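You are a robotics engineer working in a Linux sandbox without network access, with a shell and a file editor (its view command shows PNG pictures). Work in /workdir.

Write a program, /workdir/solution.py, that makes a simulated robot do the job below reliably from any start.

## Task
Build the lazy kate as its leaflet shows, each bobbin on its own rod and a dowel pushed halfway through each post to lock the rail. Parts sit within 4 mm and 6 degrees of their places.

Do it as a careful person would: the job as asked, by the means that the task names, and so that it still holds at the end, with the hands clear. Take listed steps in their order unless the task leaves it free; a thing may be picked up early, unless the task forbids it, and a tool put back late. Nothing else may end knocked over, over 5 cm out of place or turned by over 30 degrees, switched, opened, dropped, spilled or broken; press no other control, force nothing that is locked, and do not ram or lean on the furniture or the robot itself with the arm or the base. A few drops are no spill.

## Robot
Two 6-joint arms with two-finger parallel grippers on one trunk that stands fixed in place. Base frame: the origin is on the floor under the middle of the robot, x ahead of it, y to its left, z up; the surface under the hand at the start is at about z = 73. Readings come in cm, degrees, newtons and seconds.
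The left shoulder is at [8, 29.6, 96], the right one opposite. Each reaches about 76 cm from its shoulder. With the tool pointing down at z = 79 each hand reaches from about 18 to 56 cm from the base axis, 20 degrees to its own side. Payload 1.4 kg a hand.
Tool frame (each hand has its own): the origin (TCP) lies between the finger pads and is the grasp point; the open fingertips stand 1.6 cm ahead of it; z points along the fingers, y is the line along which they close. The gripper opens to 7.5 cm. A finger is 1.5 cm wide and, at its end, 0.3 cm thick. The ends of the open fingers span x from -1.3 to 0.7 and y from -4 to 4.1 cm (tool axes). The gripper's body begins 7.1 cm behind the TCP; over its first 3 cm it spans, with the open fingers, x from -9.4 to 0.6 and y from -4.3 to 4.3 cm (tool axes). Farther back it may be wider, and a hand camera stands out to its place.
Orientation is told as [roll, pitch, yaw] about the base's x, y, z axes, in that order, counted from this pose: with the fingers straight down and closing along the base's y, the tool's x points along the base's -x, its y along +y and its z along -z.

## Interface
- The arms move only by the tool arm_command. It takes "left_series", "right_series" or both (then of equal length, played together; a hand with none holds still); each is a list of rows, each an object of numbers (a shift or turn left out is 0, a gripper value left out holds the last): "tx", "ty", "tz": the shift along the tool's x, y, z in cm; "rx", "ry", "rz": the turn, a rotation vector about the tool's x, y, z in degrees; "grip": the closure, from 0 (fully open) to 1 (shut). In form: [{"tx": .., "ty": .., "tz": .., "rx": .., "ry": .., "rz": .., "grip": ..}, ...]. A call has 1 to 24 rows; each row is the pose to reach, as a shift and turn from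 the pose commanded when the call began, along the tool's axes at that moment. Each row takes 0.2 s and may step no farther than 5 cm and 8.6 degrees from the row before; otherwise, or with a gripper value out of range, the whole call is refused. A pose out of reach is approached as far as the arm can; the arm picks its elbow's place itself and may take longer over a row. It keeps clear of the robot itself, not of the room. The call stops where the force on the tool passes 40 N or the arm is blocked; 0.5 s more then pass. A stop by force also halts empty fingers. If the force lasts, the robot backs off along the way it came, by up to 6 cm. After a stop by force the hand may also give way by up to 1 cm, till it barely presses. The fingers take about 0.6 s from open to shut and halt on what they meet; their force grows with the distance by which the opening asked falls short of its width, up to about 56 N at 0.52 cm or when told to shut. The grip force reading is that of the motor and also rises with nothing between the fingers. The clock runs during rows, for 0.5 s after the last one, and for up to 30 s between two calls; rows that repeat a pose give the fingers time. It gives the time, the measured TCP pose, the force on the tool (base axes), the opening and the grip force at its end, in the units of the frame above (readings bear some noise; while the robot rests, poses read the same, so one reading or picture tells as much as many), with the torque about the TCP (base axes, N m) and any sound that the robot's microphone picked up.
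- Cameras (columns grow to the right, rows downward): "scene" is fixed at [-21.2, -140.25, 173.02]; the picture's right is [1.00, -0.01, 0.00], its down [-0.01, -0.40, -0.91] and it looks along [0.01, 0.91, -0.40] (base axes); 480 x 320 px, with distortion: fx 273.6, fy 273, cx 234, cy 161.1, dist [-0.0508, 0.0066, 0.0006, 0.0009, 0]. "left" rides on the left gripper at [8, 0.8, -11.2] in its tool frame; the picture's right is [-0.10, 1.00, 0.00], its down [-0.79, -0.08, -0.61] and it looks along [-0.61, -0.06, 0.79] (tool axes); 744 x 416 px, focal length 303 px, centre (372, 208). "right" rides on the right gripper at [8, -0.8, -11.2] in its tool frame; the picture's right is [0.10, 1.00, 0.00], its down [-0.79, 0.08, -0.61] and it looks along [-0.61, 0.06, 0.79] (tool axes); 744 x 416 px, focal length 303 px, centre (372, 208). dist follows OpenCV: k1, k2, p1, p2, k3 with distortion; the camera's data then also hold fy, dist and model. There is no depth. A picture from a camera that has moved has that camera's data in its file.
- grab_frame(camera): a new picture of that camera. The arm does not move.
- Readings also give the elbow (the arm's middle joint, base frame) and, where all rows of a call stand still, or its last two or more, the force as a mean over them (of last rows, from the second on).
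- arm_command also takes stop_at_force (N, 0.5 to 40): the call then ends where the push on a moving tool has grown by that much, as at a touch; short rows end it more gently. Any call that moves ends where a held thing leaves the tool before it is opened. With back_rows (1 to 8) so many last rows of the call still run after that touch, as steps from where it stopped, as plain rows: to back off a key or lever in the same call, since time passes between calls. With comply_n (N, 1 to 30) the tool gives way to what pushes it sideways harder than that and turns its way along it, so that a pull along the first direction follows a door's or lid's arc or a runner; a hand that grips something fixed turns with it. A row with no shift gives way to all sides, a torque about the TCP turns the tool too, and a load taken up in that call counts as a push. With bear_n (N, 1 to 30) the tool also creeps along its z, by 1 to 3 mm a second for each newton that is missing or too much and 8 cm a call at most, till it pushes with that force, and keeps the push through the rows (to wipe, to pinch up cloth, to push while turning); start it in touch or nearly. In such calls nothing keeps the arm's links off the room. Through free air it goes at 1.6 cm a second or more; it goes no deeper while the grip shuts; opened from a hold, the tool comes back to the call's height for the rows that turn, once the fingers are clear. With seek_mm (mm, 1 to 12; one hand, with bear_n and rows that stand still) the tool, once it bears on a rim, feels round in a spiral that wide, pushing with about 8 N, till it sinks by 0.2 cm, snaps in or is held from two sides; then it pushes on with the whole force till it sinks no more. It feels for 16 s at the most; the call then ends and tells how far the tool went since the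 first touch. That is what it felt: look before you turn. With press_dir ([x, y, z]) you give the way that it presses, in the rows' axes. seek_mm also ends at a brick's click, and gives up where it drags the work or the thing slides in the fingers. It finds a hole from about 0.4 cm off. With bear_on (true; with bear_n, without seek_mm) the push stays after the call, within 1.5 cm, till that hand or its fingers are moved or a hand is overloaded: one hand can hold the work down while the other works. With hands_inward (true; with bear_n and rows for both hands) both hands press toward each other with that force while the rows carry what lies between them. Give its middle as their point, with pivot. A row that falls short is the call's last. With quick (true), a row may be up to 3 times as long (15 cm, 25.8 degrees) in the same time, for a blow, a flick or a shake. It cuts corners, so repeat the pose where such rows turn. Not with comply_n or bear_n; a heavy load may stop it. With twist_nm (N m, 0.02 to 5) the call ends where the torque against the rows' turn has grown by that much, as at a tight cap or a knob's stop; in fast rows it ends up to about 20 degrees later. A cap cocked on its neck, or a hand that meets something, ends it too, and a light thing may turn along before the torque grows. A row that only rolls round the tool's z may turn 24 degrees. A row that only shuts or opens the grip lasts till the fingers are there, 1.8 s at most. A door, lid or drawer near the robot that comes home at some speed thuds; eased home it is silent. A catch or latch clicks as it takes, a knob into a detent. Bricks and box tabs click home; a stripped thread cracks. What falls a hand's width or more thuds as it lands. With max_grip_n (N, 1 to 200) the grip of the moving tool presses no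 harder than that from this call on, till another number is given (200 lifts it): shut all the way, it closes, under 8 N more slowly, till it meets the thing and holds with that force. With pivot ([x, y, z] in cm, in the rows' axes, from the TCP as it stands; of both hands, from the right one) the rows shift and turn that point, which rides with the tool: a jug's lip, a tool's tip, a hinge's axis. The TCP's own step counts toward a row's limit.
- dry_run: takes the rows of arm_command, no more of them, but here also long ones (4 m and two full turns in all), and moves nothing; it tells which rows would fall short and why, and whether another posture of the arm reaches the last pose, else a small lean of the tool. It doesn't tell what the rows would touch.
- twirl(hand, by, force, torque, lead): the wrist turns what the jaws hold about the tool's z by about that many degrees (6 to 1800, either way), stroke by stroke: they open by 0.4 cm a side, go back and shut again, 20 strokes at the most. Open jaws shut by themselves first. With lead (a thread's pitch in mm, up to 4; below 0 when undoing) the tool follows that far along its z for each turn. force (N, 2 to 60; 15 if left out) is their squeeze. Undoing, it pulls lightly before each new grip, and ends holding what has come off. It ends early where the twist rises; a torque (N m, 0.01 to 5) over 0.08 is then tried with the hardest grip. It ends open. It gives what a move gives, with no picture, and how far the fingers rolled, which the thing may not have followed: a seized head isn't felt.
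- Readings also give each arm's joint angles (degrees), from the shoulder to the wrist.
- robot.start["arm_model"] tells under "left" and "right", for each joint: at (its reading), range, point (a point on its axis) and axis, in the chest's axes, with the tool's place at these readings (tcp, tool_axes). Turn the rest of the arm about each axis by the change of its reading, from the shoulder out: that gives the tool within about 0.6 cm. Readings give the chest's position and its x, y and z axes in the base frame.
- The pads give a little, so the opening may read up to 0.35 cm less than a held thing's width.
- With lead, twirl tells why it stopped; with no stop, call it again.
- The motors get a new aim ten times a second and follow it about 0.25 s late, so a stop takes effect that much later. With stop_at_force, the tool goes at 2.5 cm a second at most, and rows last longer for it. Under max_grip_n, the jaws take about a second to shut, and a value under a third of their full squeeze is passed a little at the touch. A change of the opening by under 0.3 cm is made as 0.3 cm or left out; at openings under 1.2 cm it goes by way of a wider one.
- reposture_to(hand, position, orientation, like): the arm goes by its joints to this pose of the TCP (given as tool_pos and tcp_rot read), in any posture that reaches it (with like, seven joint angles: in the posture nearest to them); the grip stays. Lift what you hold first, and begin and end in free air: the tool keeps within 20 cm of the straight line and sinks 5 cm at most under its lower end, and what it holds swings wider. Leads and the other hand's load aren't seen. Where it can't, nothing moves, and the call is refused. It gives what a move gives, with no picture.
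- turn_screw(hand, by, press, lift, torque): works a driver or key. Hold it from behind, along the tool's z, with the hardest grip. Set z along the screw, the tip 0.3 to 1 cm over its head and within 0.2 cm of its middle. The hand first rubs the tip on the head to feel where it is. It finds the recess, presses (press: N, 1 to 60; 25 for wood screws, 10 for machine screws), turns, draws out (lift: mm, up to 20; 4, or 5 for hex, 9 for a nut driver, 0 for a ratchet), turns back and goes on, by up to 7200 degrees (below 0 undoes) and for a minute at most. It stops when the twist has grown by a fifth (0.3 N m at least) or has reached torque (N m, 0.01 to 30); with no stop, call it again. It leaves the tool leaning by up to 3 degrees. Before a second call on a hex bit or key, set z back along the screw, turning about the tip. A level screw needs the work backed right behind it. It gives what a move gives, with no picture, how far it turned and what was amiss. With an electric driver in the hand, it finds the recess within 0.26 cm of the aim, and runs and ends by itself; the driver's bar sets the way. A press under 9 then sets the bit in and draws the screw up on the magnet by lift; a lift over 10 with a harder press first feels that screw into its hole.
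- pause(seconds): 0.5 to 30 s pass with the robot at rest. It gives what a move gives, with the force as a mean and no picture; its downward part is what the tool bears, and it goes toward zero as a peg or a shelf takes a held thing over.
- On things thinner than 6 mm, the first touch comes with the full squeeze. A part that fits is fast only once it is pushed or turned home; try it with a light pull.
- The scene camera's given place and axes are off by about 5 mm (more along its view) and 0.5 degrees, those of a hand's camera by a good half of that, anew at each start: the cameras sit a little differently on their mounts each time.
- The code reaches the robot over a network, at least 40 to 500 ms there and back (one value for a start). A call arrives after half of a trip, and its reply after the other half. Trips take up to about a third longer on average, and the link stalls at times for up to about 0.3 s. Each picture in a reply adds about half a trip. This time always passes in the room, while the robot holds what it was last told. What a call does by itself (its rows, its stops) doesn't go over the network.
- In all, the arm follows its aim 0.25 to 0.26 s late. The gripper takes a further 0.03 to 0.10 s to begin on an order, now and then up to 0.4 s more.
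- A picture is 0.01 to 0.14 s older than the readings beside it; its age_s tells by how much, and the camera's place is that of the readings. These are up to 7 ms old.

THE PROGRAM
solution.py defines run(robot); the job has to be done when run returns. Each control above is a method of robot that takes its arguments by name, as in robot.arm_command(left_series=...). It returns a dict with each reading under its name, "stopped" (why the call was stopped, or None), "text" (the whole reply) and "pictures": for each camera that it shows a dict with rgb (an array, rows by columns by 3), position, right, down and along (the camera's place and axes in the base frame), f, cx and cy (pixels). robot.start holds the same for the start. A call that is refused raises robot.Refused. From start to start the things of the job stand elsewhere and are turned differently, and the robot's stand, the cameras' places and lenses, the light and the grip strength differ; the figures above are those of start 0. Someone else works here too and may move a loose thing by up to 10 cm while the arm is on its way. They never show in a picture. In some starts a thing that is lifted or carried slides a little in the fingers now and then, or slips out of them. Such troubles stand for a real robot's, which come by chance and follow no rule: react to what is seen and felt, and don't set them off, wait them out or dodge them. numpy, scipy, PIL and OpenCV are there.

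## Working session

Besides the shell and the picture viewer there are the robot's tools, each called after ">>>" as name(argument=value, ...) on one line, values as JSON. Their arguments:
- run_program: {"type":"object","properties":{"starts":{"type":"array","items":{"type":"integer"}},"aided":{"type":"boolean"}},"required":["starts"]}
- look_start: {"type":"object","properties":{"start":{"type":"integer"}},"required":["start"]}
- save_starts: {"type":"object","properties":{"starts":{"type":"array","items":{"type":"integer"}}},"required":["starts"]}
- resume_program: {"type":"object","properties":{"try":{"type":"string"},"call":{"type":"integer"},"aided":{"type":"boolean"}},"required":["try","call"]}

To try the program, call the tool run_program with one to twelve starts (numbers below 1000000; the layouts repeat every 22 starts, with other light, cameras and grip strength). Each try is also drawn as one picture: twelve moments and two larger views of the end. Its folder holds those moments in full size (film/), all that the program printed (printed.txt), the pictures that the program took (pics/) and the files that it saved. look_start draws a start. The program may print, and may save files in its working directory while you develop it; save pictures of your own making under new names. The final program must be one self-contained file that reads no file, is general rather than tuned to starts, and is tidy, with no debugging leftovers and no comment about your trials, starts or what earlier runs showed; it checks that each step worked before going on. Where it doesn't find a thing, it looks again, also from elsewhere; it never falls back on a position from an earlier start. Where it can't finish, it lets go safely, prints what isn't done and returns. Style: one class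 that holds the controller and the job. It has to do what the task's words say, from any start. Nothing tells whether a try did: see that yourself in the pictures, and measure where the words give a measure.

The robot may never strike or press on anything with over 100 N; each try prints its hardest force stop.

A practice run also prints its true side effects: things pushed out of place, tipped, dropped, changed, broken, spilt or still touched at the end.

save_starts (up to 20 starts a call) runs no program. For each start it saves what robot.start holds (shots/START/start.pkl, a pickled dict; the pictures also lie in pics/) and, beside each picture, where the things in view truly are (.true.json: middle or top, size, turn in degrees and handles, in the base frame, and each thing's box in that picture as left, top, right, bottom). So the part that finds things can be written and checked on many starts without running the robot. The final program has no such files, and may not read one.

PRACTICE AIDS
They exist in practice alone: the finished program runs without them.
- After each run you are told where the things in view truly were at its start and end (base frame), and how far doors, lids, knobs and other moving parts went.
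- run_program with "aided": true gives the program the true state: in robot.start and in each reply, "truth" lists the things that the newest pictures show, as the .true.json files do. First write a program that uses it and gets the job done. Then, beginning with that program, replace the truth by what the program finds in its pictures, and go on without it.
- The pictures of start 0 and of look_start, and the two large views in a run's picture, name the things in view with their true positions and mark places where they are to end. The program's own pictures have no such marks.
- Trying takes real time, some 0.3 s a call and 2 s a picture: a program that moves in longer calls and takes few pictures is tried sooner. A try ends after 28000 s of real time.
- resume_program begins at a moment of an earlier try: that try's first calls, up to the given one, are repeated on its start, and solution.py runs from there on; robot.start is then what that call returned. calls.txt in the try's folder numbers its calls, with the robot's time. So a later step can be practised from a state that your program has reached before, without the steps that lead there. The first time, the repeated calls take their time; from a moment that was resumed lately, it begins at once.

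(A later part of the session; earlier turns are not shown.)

View /workdir/v/m.png

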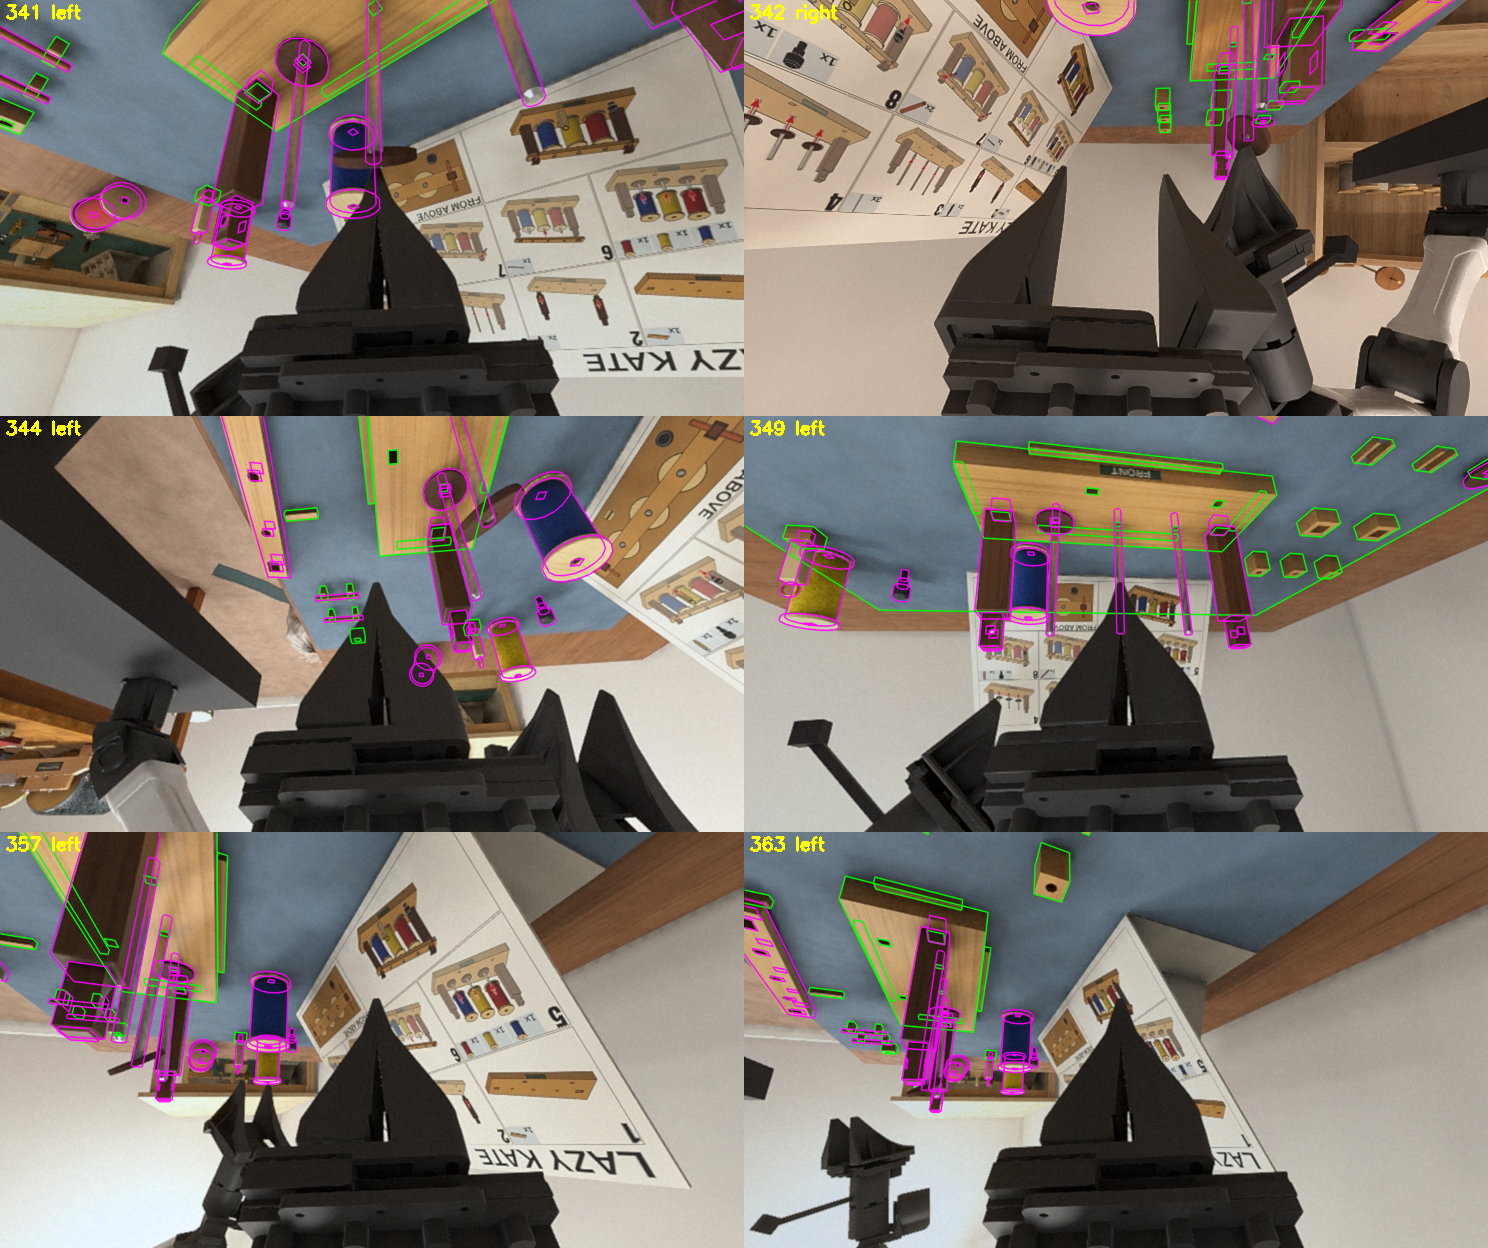

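```bash
cd /workdir; ls; wc -l src/*; cat ed.py; cat fin.py
```

```text
ba.py
base0.py
bears.py
big.py
cams.pkl
cases.pkl
crop.py
dbg.py
dev.py
ed.py
fin.py
final_029.py
final_030.py
final_034.py
final_039.py
flib.py
inj.py
inj2.py
inj3.py
inj_stop.py
kin0.py
lg
lib0.py
logs
mk.py
mkcases.py
mont.py
mp.py
off.py
offlib.py
ov.py
p1.py
pics
rep.py
res.py
rough.py
runs
seeks.py
sheet.py
shots
show.py
show2.py
solution.py
src
src_022
src_023
src_024
src_025
src_026
src_027
src_028
src_029
src_029pre
src_030
src_034
src_037
src_038
src_039
start0
t1.py
t10.py
t11.py
t12.py
t13.py
t14.py
t15.py
t16.py
t17.py
t18.py
t19.py
t2.py
t20.py
t21.py
t22.py
t23.py
t24.py
t25.py
t26.py
t27.py
t28.py
t29.py
t3.py
t30.py
t31.py
t32.py
t33.py
t34.py
t35.py
t36.py
t37.py
t38.py
t39.py
t4.py
t40.py
t41.py
t42.py
t43.py
t44.py
t45.py
t46.py
t47.py
t48.py
t49.py
t5.py
t50.py
t51.py
t52.py
t53.py
t54.py
t55.py
t56.py
t57.py
t58.py
t59.py
t6.py
t60.py
t61.py
t62.py
t63.py
t64.py
t65.py
t66.py
t67.py
t68.py
t69.py
t7.py
t70.py
t8.py
t9.py
tab.py
v
x1.py
x10.py
x2.py
x3.py
x4.py
x5.py
x6.py
x7.py
x8.py
x9.py
xlib.py
xlib2.py
    73 src/a_geom.py
    98 src/b_model.py
   344 src/c_vision.py
   288 src/d_arm.py
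   144 src/e_errors.py
   483 src/e_parts.py
   202 src/f_ctrl.py
   327 src/g_see.py
   290 src/h_grasp.py
   274 src/i_job.py
  2523 total
import re
def sub(f,a,b,n=1):
    f='/workdir/src/'+f+'.py'; s=open(f).read(); assert s.count(a)>=1,(f,a); open(f,'w').write(s.replace(a,b,n))
def redef(f,name,new):
    """replace a whole function or method"""
    f='/workdir/src/'+f+'.py'; s=open(f).read()
    m=re.search(r'^( *)def '+name+r'\(.*?\n(?=\n*(?:\1[^ \n]|[^ \n]|\Z))',s,re.S|re.M); assert m,name
    open(f,'w').write(s[:m.start()]+new.strip('\n')+'\n'+s[m.end():] if new else s[:m.start()]+s[m.end():].lstrip('\n'))
import glob,re
src=''.join(open(f).read() for f in sorted(glob.glob('/workdir/src/[a-y]_*.py')))
src=src.replace("            if self.unknown:\n                self.find_kit()\n","            self.find_kit()\n")
src=''.join(l for l in src.splitlines(True) if not re.match(r'\s*self\.(note|trace)\(',l))
src=src.rstrip('\n')+'\n\n\ndef run(robot):\n    LazyKate(robot).build()\n'
compile(src,'s','exec'); assert 'note(' not in src and 'truth' not in src
open('/workdir/solution.py','w').write(src)
```

```bash
cd /workdir; cat src/g_see*
```

```text
    # ------------------------------------------------------------ looking

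    def snap(self, arm):
        """A picture from a hand's camera, with the fingers and the other arm masked."""
        view = make_view(self.robot.grab_frame(camera=arm.side)['pictures'][arm.side])
        follow(arm, view.frame @ inverse(arm.read_camera))
        view.arm, view.frame = arm, arm.tool @ arm.camera
        hide_fingers(view, arm.tool, arm.gap)
        other = self.other(arm)
        hide_balls(view, arm_balls(other, other.joints, other.gap))
        return view

    def look(self, arm):
        """Takes a picture and corrects the arm's errors by the base and the stands in it."""
        arm.view = self.snap(arm)
        self.anchor(arm, arm.view)
        return arm.view

    def anchor(self, arm, view):
        guess = view.frame = arm.tool @ arm.camera
        slopes = error_slopes(arm, guess[:3, 3])
        prior = 3 * slopes @ arm.spread @ slopes.T + spread_of(0.1, 0.3)
        search = np.clip(8 * np.sqrt(prior[3:, 3:].trace()), 8, 45)
        fit = fit_camera(view, [self.board, self.base], self.scene, prior, search)
        anchored = fit.share > 0.6 and fit.share * fit.count > 30
        twist = twist_between(guess, view.frame, guess[:3, 3])
        self.note('anchor', arm.side, round(fit.share, 2), fit.count, twist)
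        if anchored:
            absorb(arm, slopes, twist, prior, fit.spread)
        else:
            view.frame = guess
        return anchored

    def vantage(self, arm, points, distances, merit, skip=(), blockers=None, avoid=None):
        """A free tool pose from which the camera shows some points well, and if it can the base too, with its score.

        merit rates the lines of sight; things in skip are seen through; blockers are balls that hide the points,
        and avoid those that the arm keeps away from; both are the other arm if left out.
        """
        points = np.atleast_2d(points).astype(float)
        target = points.mean(0)
        axes = np.array([tool_axes(tilt, heading) for tilt in range(-10, 66, 15) for heading in range(-120, 121, 15)])
        spots = np.array([carry(arm.camera, unit(np.array([side, -0.3, 1])) * distance)
                          for side in (-0.45, 0, 0.45) for distance in distances])
        tools = np.tile(np.eye(4), (len(axes) * len(spots), 1, 1))
        tools[:, :3, :3] = axes.repeat(len(spots), 0)
        tools[:, :3, 3] = target - (spots @ axes.transpose(0, 2, 1)).reshape(-1, 3)
        tools = np.concatenate([arm.tool[None], tools])
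        joints = joints_for(arm, tools)
        slack = joint_room(arm.linkage, joints)
        tools, joints, slack = tools[slack > 6], joints[slack > 6], slack[slack > 6]
        cameras = tools @ arm.camera
        eyes = cameras[:, :3, 3]

        def framed(places):
            local = (places - eyes[:, None]) @ cameras[:, :3, :3]
            across, down = np.abs(local[..., 0]) / local[..., 2], local[..., 1] / local[..., 2]
            between = across < (arm.gap / 2 - 0.9) / 14
            return (local[..., 2] > 0) & (across < 1.1) & (down > -0.63) & ((down < -0.17) | between & (down < 0.25))

        seen = framed(points)
        blockers = own_balls(self.other(arm)) if blockers is None else blockers
        avoid = blockers if avoid is None else avoid
        for k, point in enumerate(points):
            rays, lengths = unit(eyes - point), np.linalg.norm(eyes - point, axis=1)
            offsets = blockers[:, :3] - point
            along = np.clip(rays @ offsets.T, 0, lengths[:, None])
            beside = np.linalg.norm(offsets, axis=1) ** 2 + along * (along - 2 * rays @ offsets.T)
            seen[:, k] &= np.all(beside > (blockers[:, 3] + 0.3) ** 2, axis=1)
            seen[:, k] &= cast(without(self.scene, skip), point, rays)[0] > lengths
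        corners = np.array([(x, y, BASE_TOP) for x in (-5.6, 5.6) for y in (-15.5, -5, 5, 15.5)])
        score = (10 * seen.mean(1) + 3 * np.sqrt(framed(corners).mean(1)) + np.minimum(slack, 15) / 15
                 - np.linalg.norm(eyes - target, axis=1) / 8
                 - np.linalg.norm((joints - arm.joints) * JOINT_LEVERS, axis=1) / 60)
        score += merit(unit(target - eyes)) - np.linalg.norm(carry(arm.foot, arm.linkage.foot) - target) / 15
        for batch in np.array_split(np.argsort(-score), len(score) // 40 + 1):
            balls = arm_balls(arm, joints[batch], arm.gap)
            good = (self.room_for(arm, joints[batch], arm.gap) > 2.5) & (ball_clearance(balls, avoid) > 5.5)
            good &= seen[batch].any(1) & (lowest(balls) > LOOSE_HEIGHT + 1)
            if good.any():
                best = batch[np.argmax(good)]
                return SimpleNamespace(arm=arm, tool=tools[best], score=score[best])
        return None

    def view_of(self, points, distances, merit, skip=()):
        """A view of some points by the free hand that can show them best. None if neither can."""
        places = [self.vantage(arm, points, distances, merit, skip) for arm in self.arms if not arm.part]
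        best = max(filter(None, places), key=lambda place: place.score, default=None)
        if best is None:
            return None
        self.travel(best.arm, best.tool)
        return self.look(best.arm)

    def find_kit(self):
        """Finds where each camera sits on its hand and where the kit lies."""
        for arm in self.arms:
            self.set_gap(arm, FULL_GAP)
        for arm, side in zip(self.arms, (1, -1)):
            self.travel(arm, pose((-17, 24 * side, 27), tool_axes(5, -25 * side)))
        for arm, side in zip(self.arms, (1, -1)):
            for x, y, z, tilt, heading in ((-17, 24, 27, 5, -25), (-20, 20, 31, 12, -10), (-14, 28, 30, 0, -45)):
                self.travel(arm, pose((x, y * side, z), tool_axes(tilt, heading * side)))
                if self.find_base(arm):
                    break
            else:
                raise RuntimeError(f'the {arm.side} camera did not find the base')
        self.unknown = []

    def find_base(self, arm):
        view = self.snap(arm)
        mount = fit_mount([view, make_view(self.robot.start['pictures'][arm.side])], [arm.gap] * 2, arm.read_camera)
        arm.camera = arm.camera if mount is None else mount
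        self.note('mount', arm.side, mount is not None, twist_between(arm.read_camera, arm.camera, arm.camera[:3, 3]))
        guess = view.frame = arm.tool @ arm.camera
        hide_fingers(view, arm.tool, arm.gap)
        best = (0.5, None)
        for shift in sorted(((x, y, 0) for x in range(-12, 13, 4) for y in range(-24, 25, 4)), key=np.linalg.norm):
            view.frame = shifted(guess, shift)
            fit = fit_camera(view, [self.board, self.base], self.scene, spread_of(3, 3), 25)
            best = max(best, (fit.share * (fit.count > 150), view.frame), key=lambda pair: pair[0])
            if best[0] > 0.68:
                break
        self.note('kit', best[0], shift)
        if best[1] is None:
            return False
        shift = BASE_TOP * Z - carry(guess @ inverse(best[1]), BASE_TOP * Z)
        for each in self.arms if arm is self.left else [arm]:
            each.foot = shifted(each.foot, shift * (1, 1, 0))
            locate(each)
        return self.anchor(arm, view)

    def fit_resting(self, part, views, frame, rest, spread):
        slopes = error_slopes(views[0].arm, carry(frame, part.middle))
        prior = spread + 0.3 * slopes @ views[0].arm.spread @ slopes.T + spread_of(0.005, 0.02)
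        return fit_body(views, part, self.scene, frame, rest, prior)

    def fit_any(self, part, views, starts, spread):
        """The best of the fits that begin at each of some poses."""
        fits = [self.fit_resting(part, views, start, start, spread) for start in starts if start is not None]
        return max(fits, key=support_of)

    def sight(self, part, views, spread=None, least=0.0):
        """Corrects the pose of a part that no hand holds. Tells whether it is there, or None if the views can't tell.

        With a spread, it is also looked for that far around. least is a share of its outline that must be found.
        """
        if spread is None:
            fit = self.fit_resting(part, views, part.frame, part.rest, part.spread)
        else:
            starts = [scan_body(views, part, self.scene, carry(part.frame, part.middle), spread), part.frame, part.rest]
            fit = max((self.fit_resting(part, views, start, part.rest, part.spread + 0.25 * spread)
                       for start in starts if start is not None), key=support_of)
        there = verdict(fit) and bool(fit.share > least)
        self.note('sight', part.name, there, round(fit.share, 2), fit.count, twist_between(part.rest, fit.frame, carry(part.rest, part.middle)))
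        if there:
            part.frame, part.doubt = fit.frame, fit.spread
        return there

    def sight_held(self, arm, view):
        """Corrects the pose of the part in a hand by that hand's own view or by the other's. Gives the fit."""
        part = arm.part
        guess, centre = part.frame, carry(part.frame, part.middle)
        slopes = error_slopes(arm, centre, float(view.arm is not arm), 1.0)
        prior = 2 * slopes @ arm.spread @ slopes.T + spread_of(0.03, 0.1)
        fit = fit_body([view], part, self.scene, guess, guess, prior)
        self.note('held', 'own' if view.arm is arm else 'witness', part.name, verdict(fit), round(fit.share, 2), fit.count, twist_between(guess, fit.frame, centre))
        if verdict(fit, 8):
            absorb(arm, slopes, twist_between(guess, fit.frame, centre), prior, fit.spread)
        return fit

    def track_held(self, arm, views, jolt=1.0):
        """Finds how the part lies in the fingers now, and tells whether that worked.

        It may have sunk or swung in them; jolt tells how much it was shaken. A sinking is only believed where it
        leaves the part clear of the base, which would hide the end that tells.
        """
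        part, tool, across = arm.part, arm.tool, arm.tool[:3, 1]
        shake_hold(arm, jolt)
        last, taken, down = part.frame, tool @ inverse(arm.grip), across * across[2] - Z
        pads, to_kit = place_balls(tool, np.array([(0, 0, 0, 0.9), (0, 0, 1, 0.6)])), np.kron(np.eye(2), tool[:3, :3])

        def fitted(frame):
            slopes = error_slopes(arm, carry(frame, part.middle), 0.0, 1.0)
            prior = slopes @ arm.spread @ slopes.T + spread_of(0.06, 0.3)
            return fit_body(views, part, self.scene, frame, frame, prior)

        def worth(fit):
            twist, as_taken = (twist_between(frame, fit.frame, tool[:3, 3]) for frame in (last, taken))
            sunk, risen = max(twist[2], as_taken[2] - 0.1) < -0.25, min(twist[2], as_taken[2]) > 1
            buried = sunk and clearance(place_balls(fit.frame, shape_balls(part.solids)), [self.base]) < 0.5
            if not verdict(fit) or buried or risen or clearance(pads, [body('', part.solids, fit.frame)]) > 0:
                return -np.inf
            oddness = min(np.linalg.norm(move[3:]) / 6 + np.linalg.norm(move[:3] - down * max(move[:3] @ down, 0)) * 4
                          for move in (twist, as_taken))
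            forced = min(strain(tool, fit.frame, other) for other in (last, pinched(tool, fit.frame, arm.grip)))
            return evidence(fit) - oddness - forced

        kept = best = fitted(last)
        wide = [(0.6, 6), (1.0, 20), (2.0, 12), (0.6, 40)], np.arange(0.4, 3.3, 0.4)
        narrow = [(0.5, 5)], (-0.3, 0.3)
        for spreads, sinkings in (wide, narrow):
            starts = [scan_body(views, part, self.scene, tool[:3, 3], to_kit @ hold_spread(*spread) @ to_kit.T)
                      for spread in spreads]
            starts += [shifted(pinched(tool, part.frame, arm.grip), down * sinking) for sinking in sinkings] + [taken]
            best = max([best] + [fitted(start) for start in starts if start is not None], key=worth)
            if worth(best) < evidence(kept) + 3 + 0.025 * kept.count:
                break
            part.frame = best.frame
        if part.frame is not last:
            self.note('SLID', twist_between(arm.hold, inverse(arm.tool) @ best.frame, np.zeros(3)), round(evidence(kept)), round(worth(best)))
            set_hold(arm, best.frame, 0.3, 3)
        fits = [self.sight_held(arm, view) for view in views]
        return any(map(verdict, fits)) or not any(map(is_absent, fits))

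    def fit_loose(self, part, view, guess, spread):
        """Fits a part near a guess, and if that leaves a doubt looks for it as far around as a spread allows."""
        fit = self.fit_resting(part, [view], guess, guess, spread)
        if is_clear(fit):
            return fit
        guessed = body(part.name, part.solids, guess)
        start = scan_body([view], guessed, without(self.scene, [part]), carry(guess, part.middle), spread)
        return fit if start is None else max(fit, self.fit_resting(part, [view], start, guess, spread), key=support_of)

    def fit_tilted(self, part, view, guess):
        """Fits a part that may lean any way. One view hardly tells its range, so it is put where it meets a thing."""
        frame = self.fit_loose(part, view, guess, TUMBLED).frame
        resting = landed(part, frame, unit(carry(frame, part.middle) - view.frame[:3, 3]), 3, self.scene)
        return self.fit_resting(part, [view], resting, resting, spread_of(0.1, 4))

    def has_room(self, part, frame):
        """Whether a part could lie at a pose, where no other part is, nor anything that only looks like one."""
        others = [other for other in without(self.parts, [part]) if other.found] + [body('lookalikes', LOOKALIKES)]
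        return clearance(place_balls(frame, shape_balls(part.solids)), others) > -0.3

    def is_on_way_in(self, part, view):
        """Looks for a part in its host, if it went missing there or right before it."""
        if part.entry is None:
            return False
        before, part.frame = (part.frame, part.rest, part.spread), part.entry
        if not verdict(self.sight_seated(part, [view])):
            part.frame, part.rest, part.spread = before
        return part.found

    def detect(self, part, view):
        """Looks for a part where it last was and anywhere else in a view. Tells whether that leaves no doubt.

        It is taken to lie level unless only a tilt, as against a stand, explains what the view shows.
        A part that a hand has been at may have fallen onto anything, so one view is not enough for it.
        """
        if self.is_on_way_in(part, view):
            return True
        best, part.found, well = 0.0, False, False
        gains, on_paper = colour_gains(view, self.scene, part.colour.replace('steel', 'silver'))
        guesses = [guess for guess in guess_poses(view, part, gains, on_paper, self.ground)
                   if self.has_room(part, guess)]
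        likely = [part.rest] + part.falls[-1:] + guesses[:7]
        for guess, tilted in [*product(likely, [False]), *product(guesses[:3], [True])]:
            if tilted and well:
                break
            fit = self.fit_tilted(part, view, guess) if tilted else self.fit_loose(part, view, guess, LYING)
            centre = carry(guess, part.middle)
            twist = twist_between(guess, fit.frame, centre)
            score = fit.count * (fit.share - fit.bars.found)
            score -= 2 + 0.14 * fit.count if tilted else 1.5 * np.linalg.norm(twist[3:5])
            score -= 5 * sum(np.linalg.norm(centre - ghost) < 2 for ghost in part.ghosts)
            coloured = fit.bars is BARS['steel'] or match_silhouette(view, part, fit.frame, gains, 1)[0] > 8
            self.note('detect', part.name, 'tilted' * tilted, round(fit.share, 2), fit.count, round(score, 1), coloured, self.has_room(part, fit.frame), carry(fit.frame, part.middle), twist[3:])
            if verdict(fit) and coloured and score > best and self.has_room(part, fit.frame):
                best, part.frame, part.found, part.loose = score, fit.frame, True, True
                part.rest = fit.frame if tilted else twisted(guess, twist * (1, 1, 0, 0, 0, 1), centre)
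                part.spread, well = 0.2 * TUMBLED if tilted else LYING, fit.share > 0.8 and fit.count > 45
        return well and not part.attempts and shows(view, extremes(part), without(self.scene, [part])).all()

    def pin_down(self, part, views):
        """Finds the height, tilt and ends of a part that the first of two views shows. Tells whether both agree."""
        scanned = scan_body(views, part, self.scene, carry(part.frame, part.middle), blind_spread(part, views[0]))
        free = self.fit_any(part, views, [part.frame, scanned], TUMBLED)
        along = np.array([free.frame @ pose(part.axis * part.span * k / 10) for k in range(-3, 4)])
        free = max((self.fit_any(part, views, along @ end, TUMBLED) for end in part.ends), key=lambda fit: fit.share)
        reach = 1 + 0.3 * part.length * free.frame[2, 2] ** 4
        resting = landed(part, levelled(part, free.frame), -Z, reach, self.scene)
        level = self.fit_resting(part, views, resting, resting, LEVEL)
        frame, spread = (level.frame, LEVEL) if support_of(level) > 0.85 * support_of(free) else (free.frame, PROPPED)
        fits = [self.fit_resting(part, [view], frame, frame, spread_of(0.05, 0.3)) for view in views]
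        self.note('pin', part.name, spread is LEVEL, round(support_of(free)), round(support_of(level)), [(round(fit.share, 2), fit.count) for fit in fits], carry(frame, part.middle), frame[:3, 2])
        shares, bars = [fit.share for fit in fits], fits[0].bars
        agreed = all(map(verdict, fits)) and min(shares) > bars.found and np.mean(shares) > bars.clear
        if not agreed or not self.has_room(part, frame):
            return False
        part.frame, part.rest, part.spread = frame, frame, spread
        return True

    def look_closer(self, part, view):
        """Views a part from nearer by and from other sides, until it is beyond doubt or proves not to be there."""
        shun = []
        while part.found and len(shun) < 3:
            shun.append(unit(carry(part.frame, part.middle) - view.frame[:3, 3]))
            merit = parallax(part.frame[:3, :3] @ part.axis, shun) if part.attempts else novelty(shun[1:])
            last, view = view, self.view_of(extremes(part), (21, 28, 37), merit, [part])
            if view is None or part.attempts and self.pin_down(part, [last, view]) or self.detect(part, view):
                return

    def search(self):
        """Looks over the table, from ever new places, until each missing part is found and has been seen whole."""
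        for part in filter(is_lined_up, self.missing):
            part.entry = part.frame
            self.confirm(part)
        spots = np.array([(x, y, 1.5) for x in range(-18, 23, 4) for y in range(-60, 47, 4)])
        spots[:, 2] += BASE_TOP * np.all(np.abs(spots[:, :2]) < BASE[0].half[:2] + 1, axis=1)
        looks, eyes = np.zeros(len(spots)), []
        while self.missing:
            if len(eyes) > 24:
                self.missing[0].ghosts.clear()
                raise RuntimeError(f'the {self.missing[0].name} was not found')
            last = carry(self.missing[0].frame, self.missing[0].middle)
            cost = np.linalg.norm((spots - last)[:, :2], axis=1) + 35 * looks
            first = spots[np.argmin(cost)]
            near = (np.linalg.norm(spots - first, axis=1) < 16) & (cost < cost.min() + 20)
            view = self.view_of(spots[near], (30, 37, 44), novelty([unit(first - eye) for eye in eyes[-5:]]))
            looks += 0.4 * near
            eyes.append(first + 30 * Z if view is None else view.frame[:3, 3])
            if view is None:
                continue
            looks += 0.8 * shows(view, spots, self.scene)
            for part in [part for part in self.missing if not self.detect(part, view)]:
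                self.look_closer(part, view)
```

```bash
cd /workdir; cat src/i_job*
```

```text
    # ------------------------------------------------------------ joining

    def watch(self, part, plan):
        """Puts the other hand's camera where it sees the joint from the side while the part goes in."""
        arm, tools = plan.arm, passage(part, plan)
        joints = joints_for(arm, np.array(tools + [tools[-1] @ pose((0, 0, -5))]))
        way, mouths = part.seat[:3, 2], meeting_points(part, part.depth)
        rises = (0.1, 1, 3) if part.hosts[0] is self.base or part.through else (0.3, 2, -2, -4, -6)
        points = [mouth + way * rise for mouth in mouths for rise in rises]
        square = crossing(way, mouths.mean(0) - (tools[0] @ arm.camera)[:3, 3])
        blockers, avoid = (arm_balls(arm, joints, arm.gap + 1, load).reshape(-1, 4) for load in (None, load_balls(arm)))
        place = self.vantage(self.other(arm), points, (22, 26, 31, 36),
                             lambda rays: square(rays) + unlike(part.shun[-2:])(rays),
                             [part] + without(part.hosts, [self.base]), blockers, avoid)
        if place:
            self.travel(place.arm, place.tool)

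    def sight_hosts(self, part, views, steady=False):
        """Corrects the poses of a part's hosts. steady tells that nothing has touched them since they were surveyed."""
        off = misfit(part)
        touching = off.height < part.depth + 0.3 and off.aside < 3
        for host in part.hosts:
            if host is self.base:
                self.sight(host, views)
                continue
            if steady:
                spread = host.doubt + wobble(host.middle, 0.01, 0.05 * host.lean)
                fit = self.fit_resting(host, views, host.frame, host.frame, spread)
                self.note('steady', host.name, round(fit.share, 2), fit.count, twist_between(host.frame, fit.frame, carry(host.frame, host.length * Z)))
                if verdict(fit):
                    host.frame = fit.frame
                if verdict(fit) is not False:
                    continue
            if touching or host.lean > 1 or self.sight(host, views) is False:
                self.sight(host, views, wobble(host.middle, 0.05, (2.5, 2.5, 0.5)))

    def survey(self, part):
        """Views a part's hosts from more and more sides, until it is sure where their mouths are."""
        for arm in self.arms:
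            if arm.part:
                self.park(arm)
        for host in part.hosts:
            host.doubt = host.spread
        points = [carry(host.frame, share * host.length * Z) for host in part.hosts for share in (0.45, 0.75, 1)]
        views = [self.look(arm) for arm in self.arms]
        while True:
            self.audit(part.hosts, views)
            self.sight_hosts(part, views)
            doubt = mouth_doubt(part)
            self.note('SURVEY', len(views), doubt, self.truth(part.hosts[0]))
            if np.linalg.norm(doubt) < 0.035 or len(views) > 5:
                return
            view = self.view_of(points, (20, 25, 31), crossing(part.seat[:3, 2], doubt), part.hosts)
            if view is None or any(np.linalg.norm((view.frame - other.frame)[:3, 3]) < 3 for other in views):
                return
            views.append(view)

    def observe(self, arm, jolt=1.0, steady=False):
        """Updates the held part and its hosts by both cameras."""
        views = [self.look(arm), self.look(self.other(arm))]
        self.check_hold(arm, views, jolt)
        self.sight_hosts(arm.part, views, steady)
        self.note('OFF', vars(misfit(arm.part)), self.truth(arm.part), '| host', self.truth(arm.part.hosts[0]), 'doubt', mouth_doubt(arm.part))

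    def enter(self, part, plan, stir):
        """Lines the held part up with its hosts and starts it in, circling by stir. Each attempt is watched anew.

        On the rim of a hole in the base, it is first only pushed, for feeling round within the hole drags the board.
        A host that may stay leaning after a miss has to be surveyed anew, so there is only one attempt.
        """
        arm, aim = plan.arm, partial(aim_tool, part, plan)
        way, in_base = -part.seat[:3, 2], part.hosts[0] is self.base
        for attempt in range(3 if part.hosts[0].lean < 1 else 1):
            self.watch(part, plan)
            self.observe(arm, 1.0, not attempt)
            self.approach(arm, aim(part.depth + 1.8), way, stop_at_force=15)
            self.observe(arm, 0.5, not attempt)
            for _ in range(5):
                self.approach(arm, aim(part.depth + 0.55), way, stop_at_force=15)
                self.observe(arm, 0.2, not attempt)
                error = cross(aim(part.depth + 0.55)[:3, 3] - arm.tool[:3, 3], way)
                self.note('ERR', error)
                if np.linalg.norm(error) < 0.12:
                    break
            self.approach(arm, aim(part.depth), way, 1.0, max(stir, 0.2 * (attempt > 0)), stop_at_force=12)
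            self.observe(arm)
            for feeling in ({}, {'seek_mm': 4}):
                if in_base and not is_entered(part) and (attempt == 2 or not is_beside(part)):
                    self.bear(arm, way, 9, **feeling)
                    self.observe(arm)
            if is_caught(part):
                part.shun.clear()
                return
            part.shun.append(unit(part.frame[:3, 3] - self.other(arm).view.frame[:3, 3]))
            self.slide(arm, aim(part.depth + part.hover), 0.4, stop_at_force=20)
        raise RuntimeError(f'the {part.name} does not go in')

    def push_home(self, part, plan):
        """Slides the held part on to where it is let go. If it does not get deep enough to stand, it is drawn out.

        Where it sticks askew, more force would only wedge it, so it is straightened first.
        """
        arm, aim, drop = plan.arm, partial(aim_tool, part, plan), plan.drop
        way, step = -part.seat[:3, 2], 0.6 if part.depth > 5 else 0.3
        for attempt in range(5):
            if attempt and misfit(part).angle > 3:
                self.slide(arm, aim(misfit(part).height + 0.1), 0.2, stop_at_force=20)
                self.observe(arm)
            if attempt % 2 and not drop and misfit(part).angle < 3:
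                self.bear(arm, way, 12)
            else:
                self.slide(arm, aim(drop or -0.15), step, 0.2 * (attempt > 1), stop_at_force=12)
            self.observe(arm)
            if not is_caught(part):
                break
            enough = part.depth - 1 if attempt == 4 else drop + 1 if drop else 0.17 + 0.12 * attempt
            if misfit(part).height < enough or host_lean(part) > 4.5:
                return
        self.slide(arm, aim(part.depth + part.hover), 0.4, stop_at_force=20)
        raise RuntimeError(f'the {part.name} hangs on its way in')

    def push_through(self, part, plan):
        """Slides the held part on through its host. It is straightened first and kept circling, lest it jam."""
        arm, seat = plan.arm, aim_for(part, 0)
        for attempt in range(5):
            for height, stir in ((misfit(part).height, 0.0), (plan.drop, 0.12 + 0.03 * attempt)):
                self.slide(arm, seat @ pose(height * Z) @ plan.twin @ inverse(arm.hold), 0.3, stir, stop_at_force=12)
                self.observe(arm)
                if host_lean(part) < 1.5:
                    seat = aim_for(part, 0)
            tolerance = 0.5 if plan.drop else 0.11 + 0.02 * attempt
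            if abs(misfit(part).height - plan.drop) < tolerance and host_lean(part) < 2:
                return

    def sight_seated(self, part, views):
        """Looks for a part all along its way in, but first where it was let go and on its seat. Gives the best fit."""
        last, way = part.frame, part.seat[:3, 2]
        along = np.outer(np.r_[way, 0, 0, 0], np.r_[way, 0, 0, 0])
        spread = wobble(part.seat[:3, :3] @ part.middle, 0.1, 1.5) + spread_of(0.12, 1) + 0.2 * along
        fits = []
        for frame in (last, aim_for(part, 0)):
            part.frame = frame
            start = scan_body(views, part, self.scene, carry(frame, part.middle), spread_of(0.25, 2) + 0.8 * along)
            fits.append(self.fit_resting(part, views, frame if start is None else start, frame, spread))
        best = max(fits, key=support_of)
        part.frame = best.frame
        frames = [shifted(best.frame, way * (height - misfit(part).height))
                  for height in np.arange(-2.4 * part.through, part.depth, 0.6)]
        other = self.fit_any(part, views, frames, spread)
        self.note('seated', part.name, [(round(fit.share, 2), fit.count, round(float(way @ (fit.frame - part.seat)[:3, 3]), 2)) for fit in fits + [other]])
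        if support_of(other) > 1.15 * support_of(best) + 3:
            best = other
        part.found = bool(verdict(best))
        part.frame = part.rest = best.frame if part.found else last
        part.spread, part.doubt = spread, best.spread
        return best

    def confirm(self, part):
        """Finds where a part that was let go has come to rest, from more sides if need be. Tells whether it is home.

        A part that has no stop is always measured from the side as well.
        """
        views, way, shun = [self.look(arm) for arm in self.arms], part.seat[:3, 2], []
        while True:
            sure = is_clear(self.sight_seated(part, views)) and way @ part.doubt[:3, :3] @ way < 0.15 ** 2
            measure = part.through and abs(misfit(part).height) < 0.6
            if sure and (shun or not measure) or len(shun) > 3:
                break
            shun += [unit(part.seat[:3, 3] - view.frame[:3, 3]) for view in views]
            merit = broadside(way) if sure else novelty(shun)
            view = self.view_of(extremes(part), (18, 22, 27, 33), merit, [part])
            if view is None:
                break
            views = views * part.found + [view]
        self.sight_hosts(part, views)
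        self.note('CONFIRM', part.name, part.found, vars(misfit(part)), self.truth(part), 'axial %.2f' % np.sqrt(way @ part.doubt[:3, :3] @ way))
        return part.found and is_home(part)

    def recheck(self, part):
        """Takes a part that was seated for unseated unless it is seen to be home still."""
        part.seated = False
        if self.confirm(part):
            settle(part)

    def audit(self, parts, views):
        """Makes sure that the seated ones among some parts have not been knocked from their places."""
        for part in parts:
            if part.seated and is_absent(self.fit_resting(part, views, part.frame, part.rest, part.spread)):
                self.note('AUDIT', part.name)
                self.recheck(part)
                if not part.seated:
                    raise RuntimeError(f'the {part.name} has come out again')

    def join(self, part, plan, stir):
        """Puts the held part on its seat, or as near as this grip allows, and lets go. Tells whether it is home."""
        arm, tools = plan.arm, passage(part, plan)
        self.make_way(arm, tools, arm.gap + 1)
        if not is_entered(part):
            self.travel(arm, tools[0])
        elif not is_caught(part):
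            self.slide(arm, tools[0], 0.4, stop_at_force=20)
        if is_entered(part):
            self.watch(part, plan)
        else:
            self.enter(part, plan, stir)
        if part.through:
            self.push_through(part, plan)
        else:
            self.push_home(part, plan)
        self.let_go(arm)
        part.loose = False
        if plan.drop and not part.through:
            part.frame = aim_for(part, 0) @ plan.twin
        return self.confirm(part)

    # ------------------------------------------------------------ the job

    def install(self, part):
        """Makes one attempt to bring a part home, from wherever it is now. After many in vain, it is sought anew."""
        for arm in self.arms:
            if arm.part and (arm.part is not part or part.attempts % 6 == 0):
                held = arm.part
                self.put_away(arm)
                held.found = False
        self.search()
        if not is_entered(part) and part.hosts[0] is not self.base:
            self.survey(part)
        home = is_home(part) and not self.is_held(part)
        if not home and not self.join(part, self.fetch(part), 0.2 * (part.through or part.attempts > 2)):
            raise RuntimeError(f'the {part.name} does not sit right')
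        settle(part)
        self.audit(without(self.parts, [part]), [arm.view for arm in self.arms])

    def assemble(self):
        """Fits the parts in the leaflet's order, and goes back to any that has come out again."""
        while self.unseated:
            part = self.unseated[0]
            part.attempts += 1
            self.note('STEP' if part.attempts == 1 else 'AGAIN', part.name, self.save(part) if part.attempts == 1 else '')
            try:
                self.install(part)
            except RuntimeError as error:
                self.note('TROUBLE', error)
                if part.attempts > 15:
                    raise

    def leave(self):
        """Sets down what is still held and takes both hands away."""
        for attempt in range(4):
            for arm in sorted(self.arms, key=lambda arm: (not arm.part, -arm.tool[2, 3])):
                try:
                    if arm.part:
                        self.put_away(arm, attempt < 2)
                    self.park(arm)
                except RuntimeError as error:
                    print(f'The {arm.side} hand is not clear yet: {error}.')

    def build(self):
        """Follows the leaflet step by step, and then checks the parts that a hand may have brushed since."""
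        try:
            if self.unknown:
                self.find_kit()
            self.assemble()
            self.note('STEP', 'inspection', self.save(None))
            for part in self.parts[-5:-1]:
                self.recheck(part)
                self.assemble()
            print('The lazy kate is built.')
        except RuntimeError as error:
            print(f'Stopped because {error}. Not fitted:', ', '.join(part.name for part in self.unseated))
        finally:
            self.leave()
```

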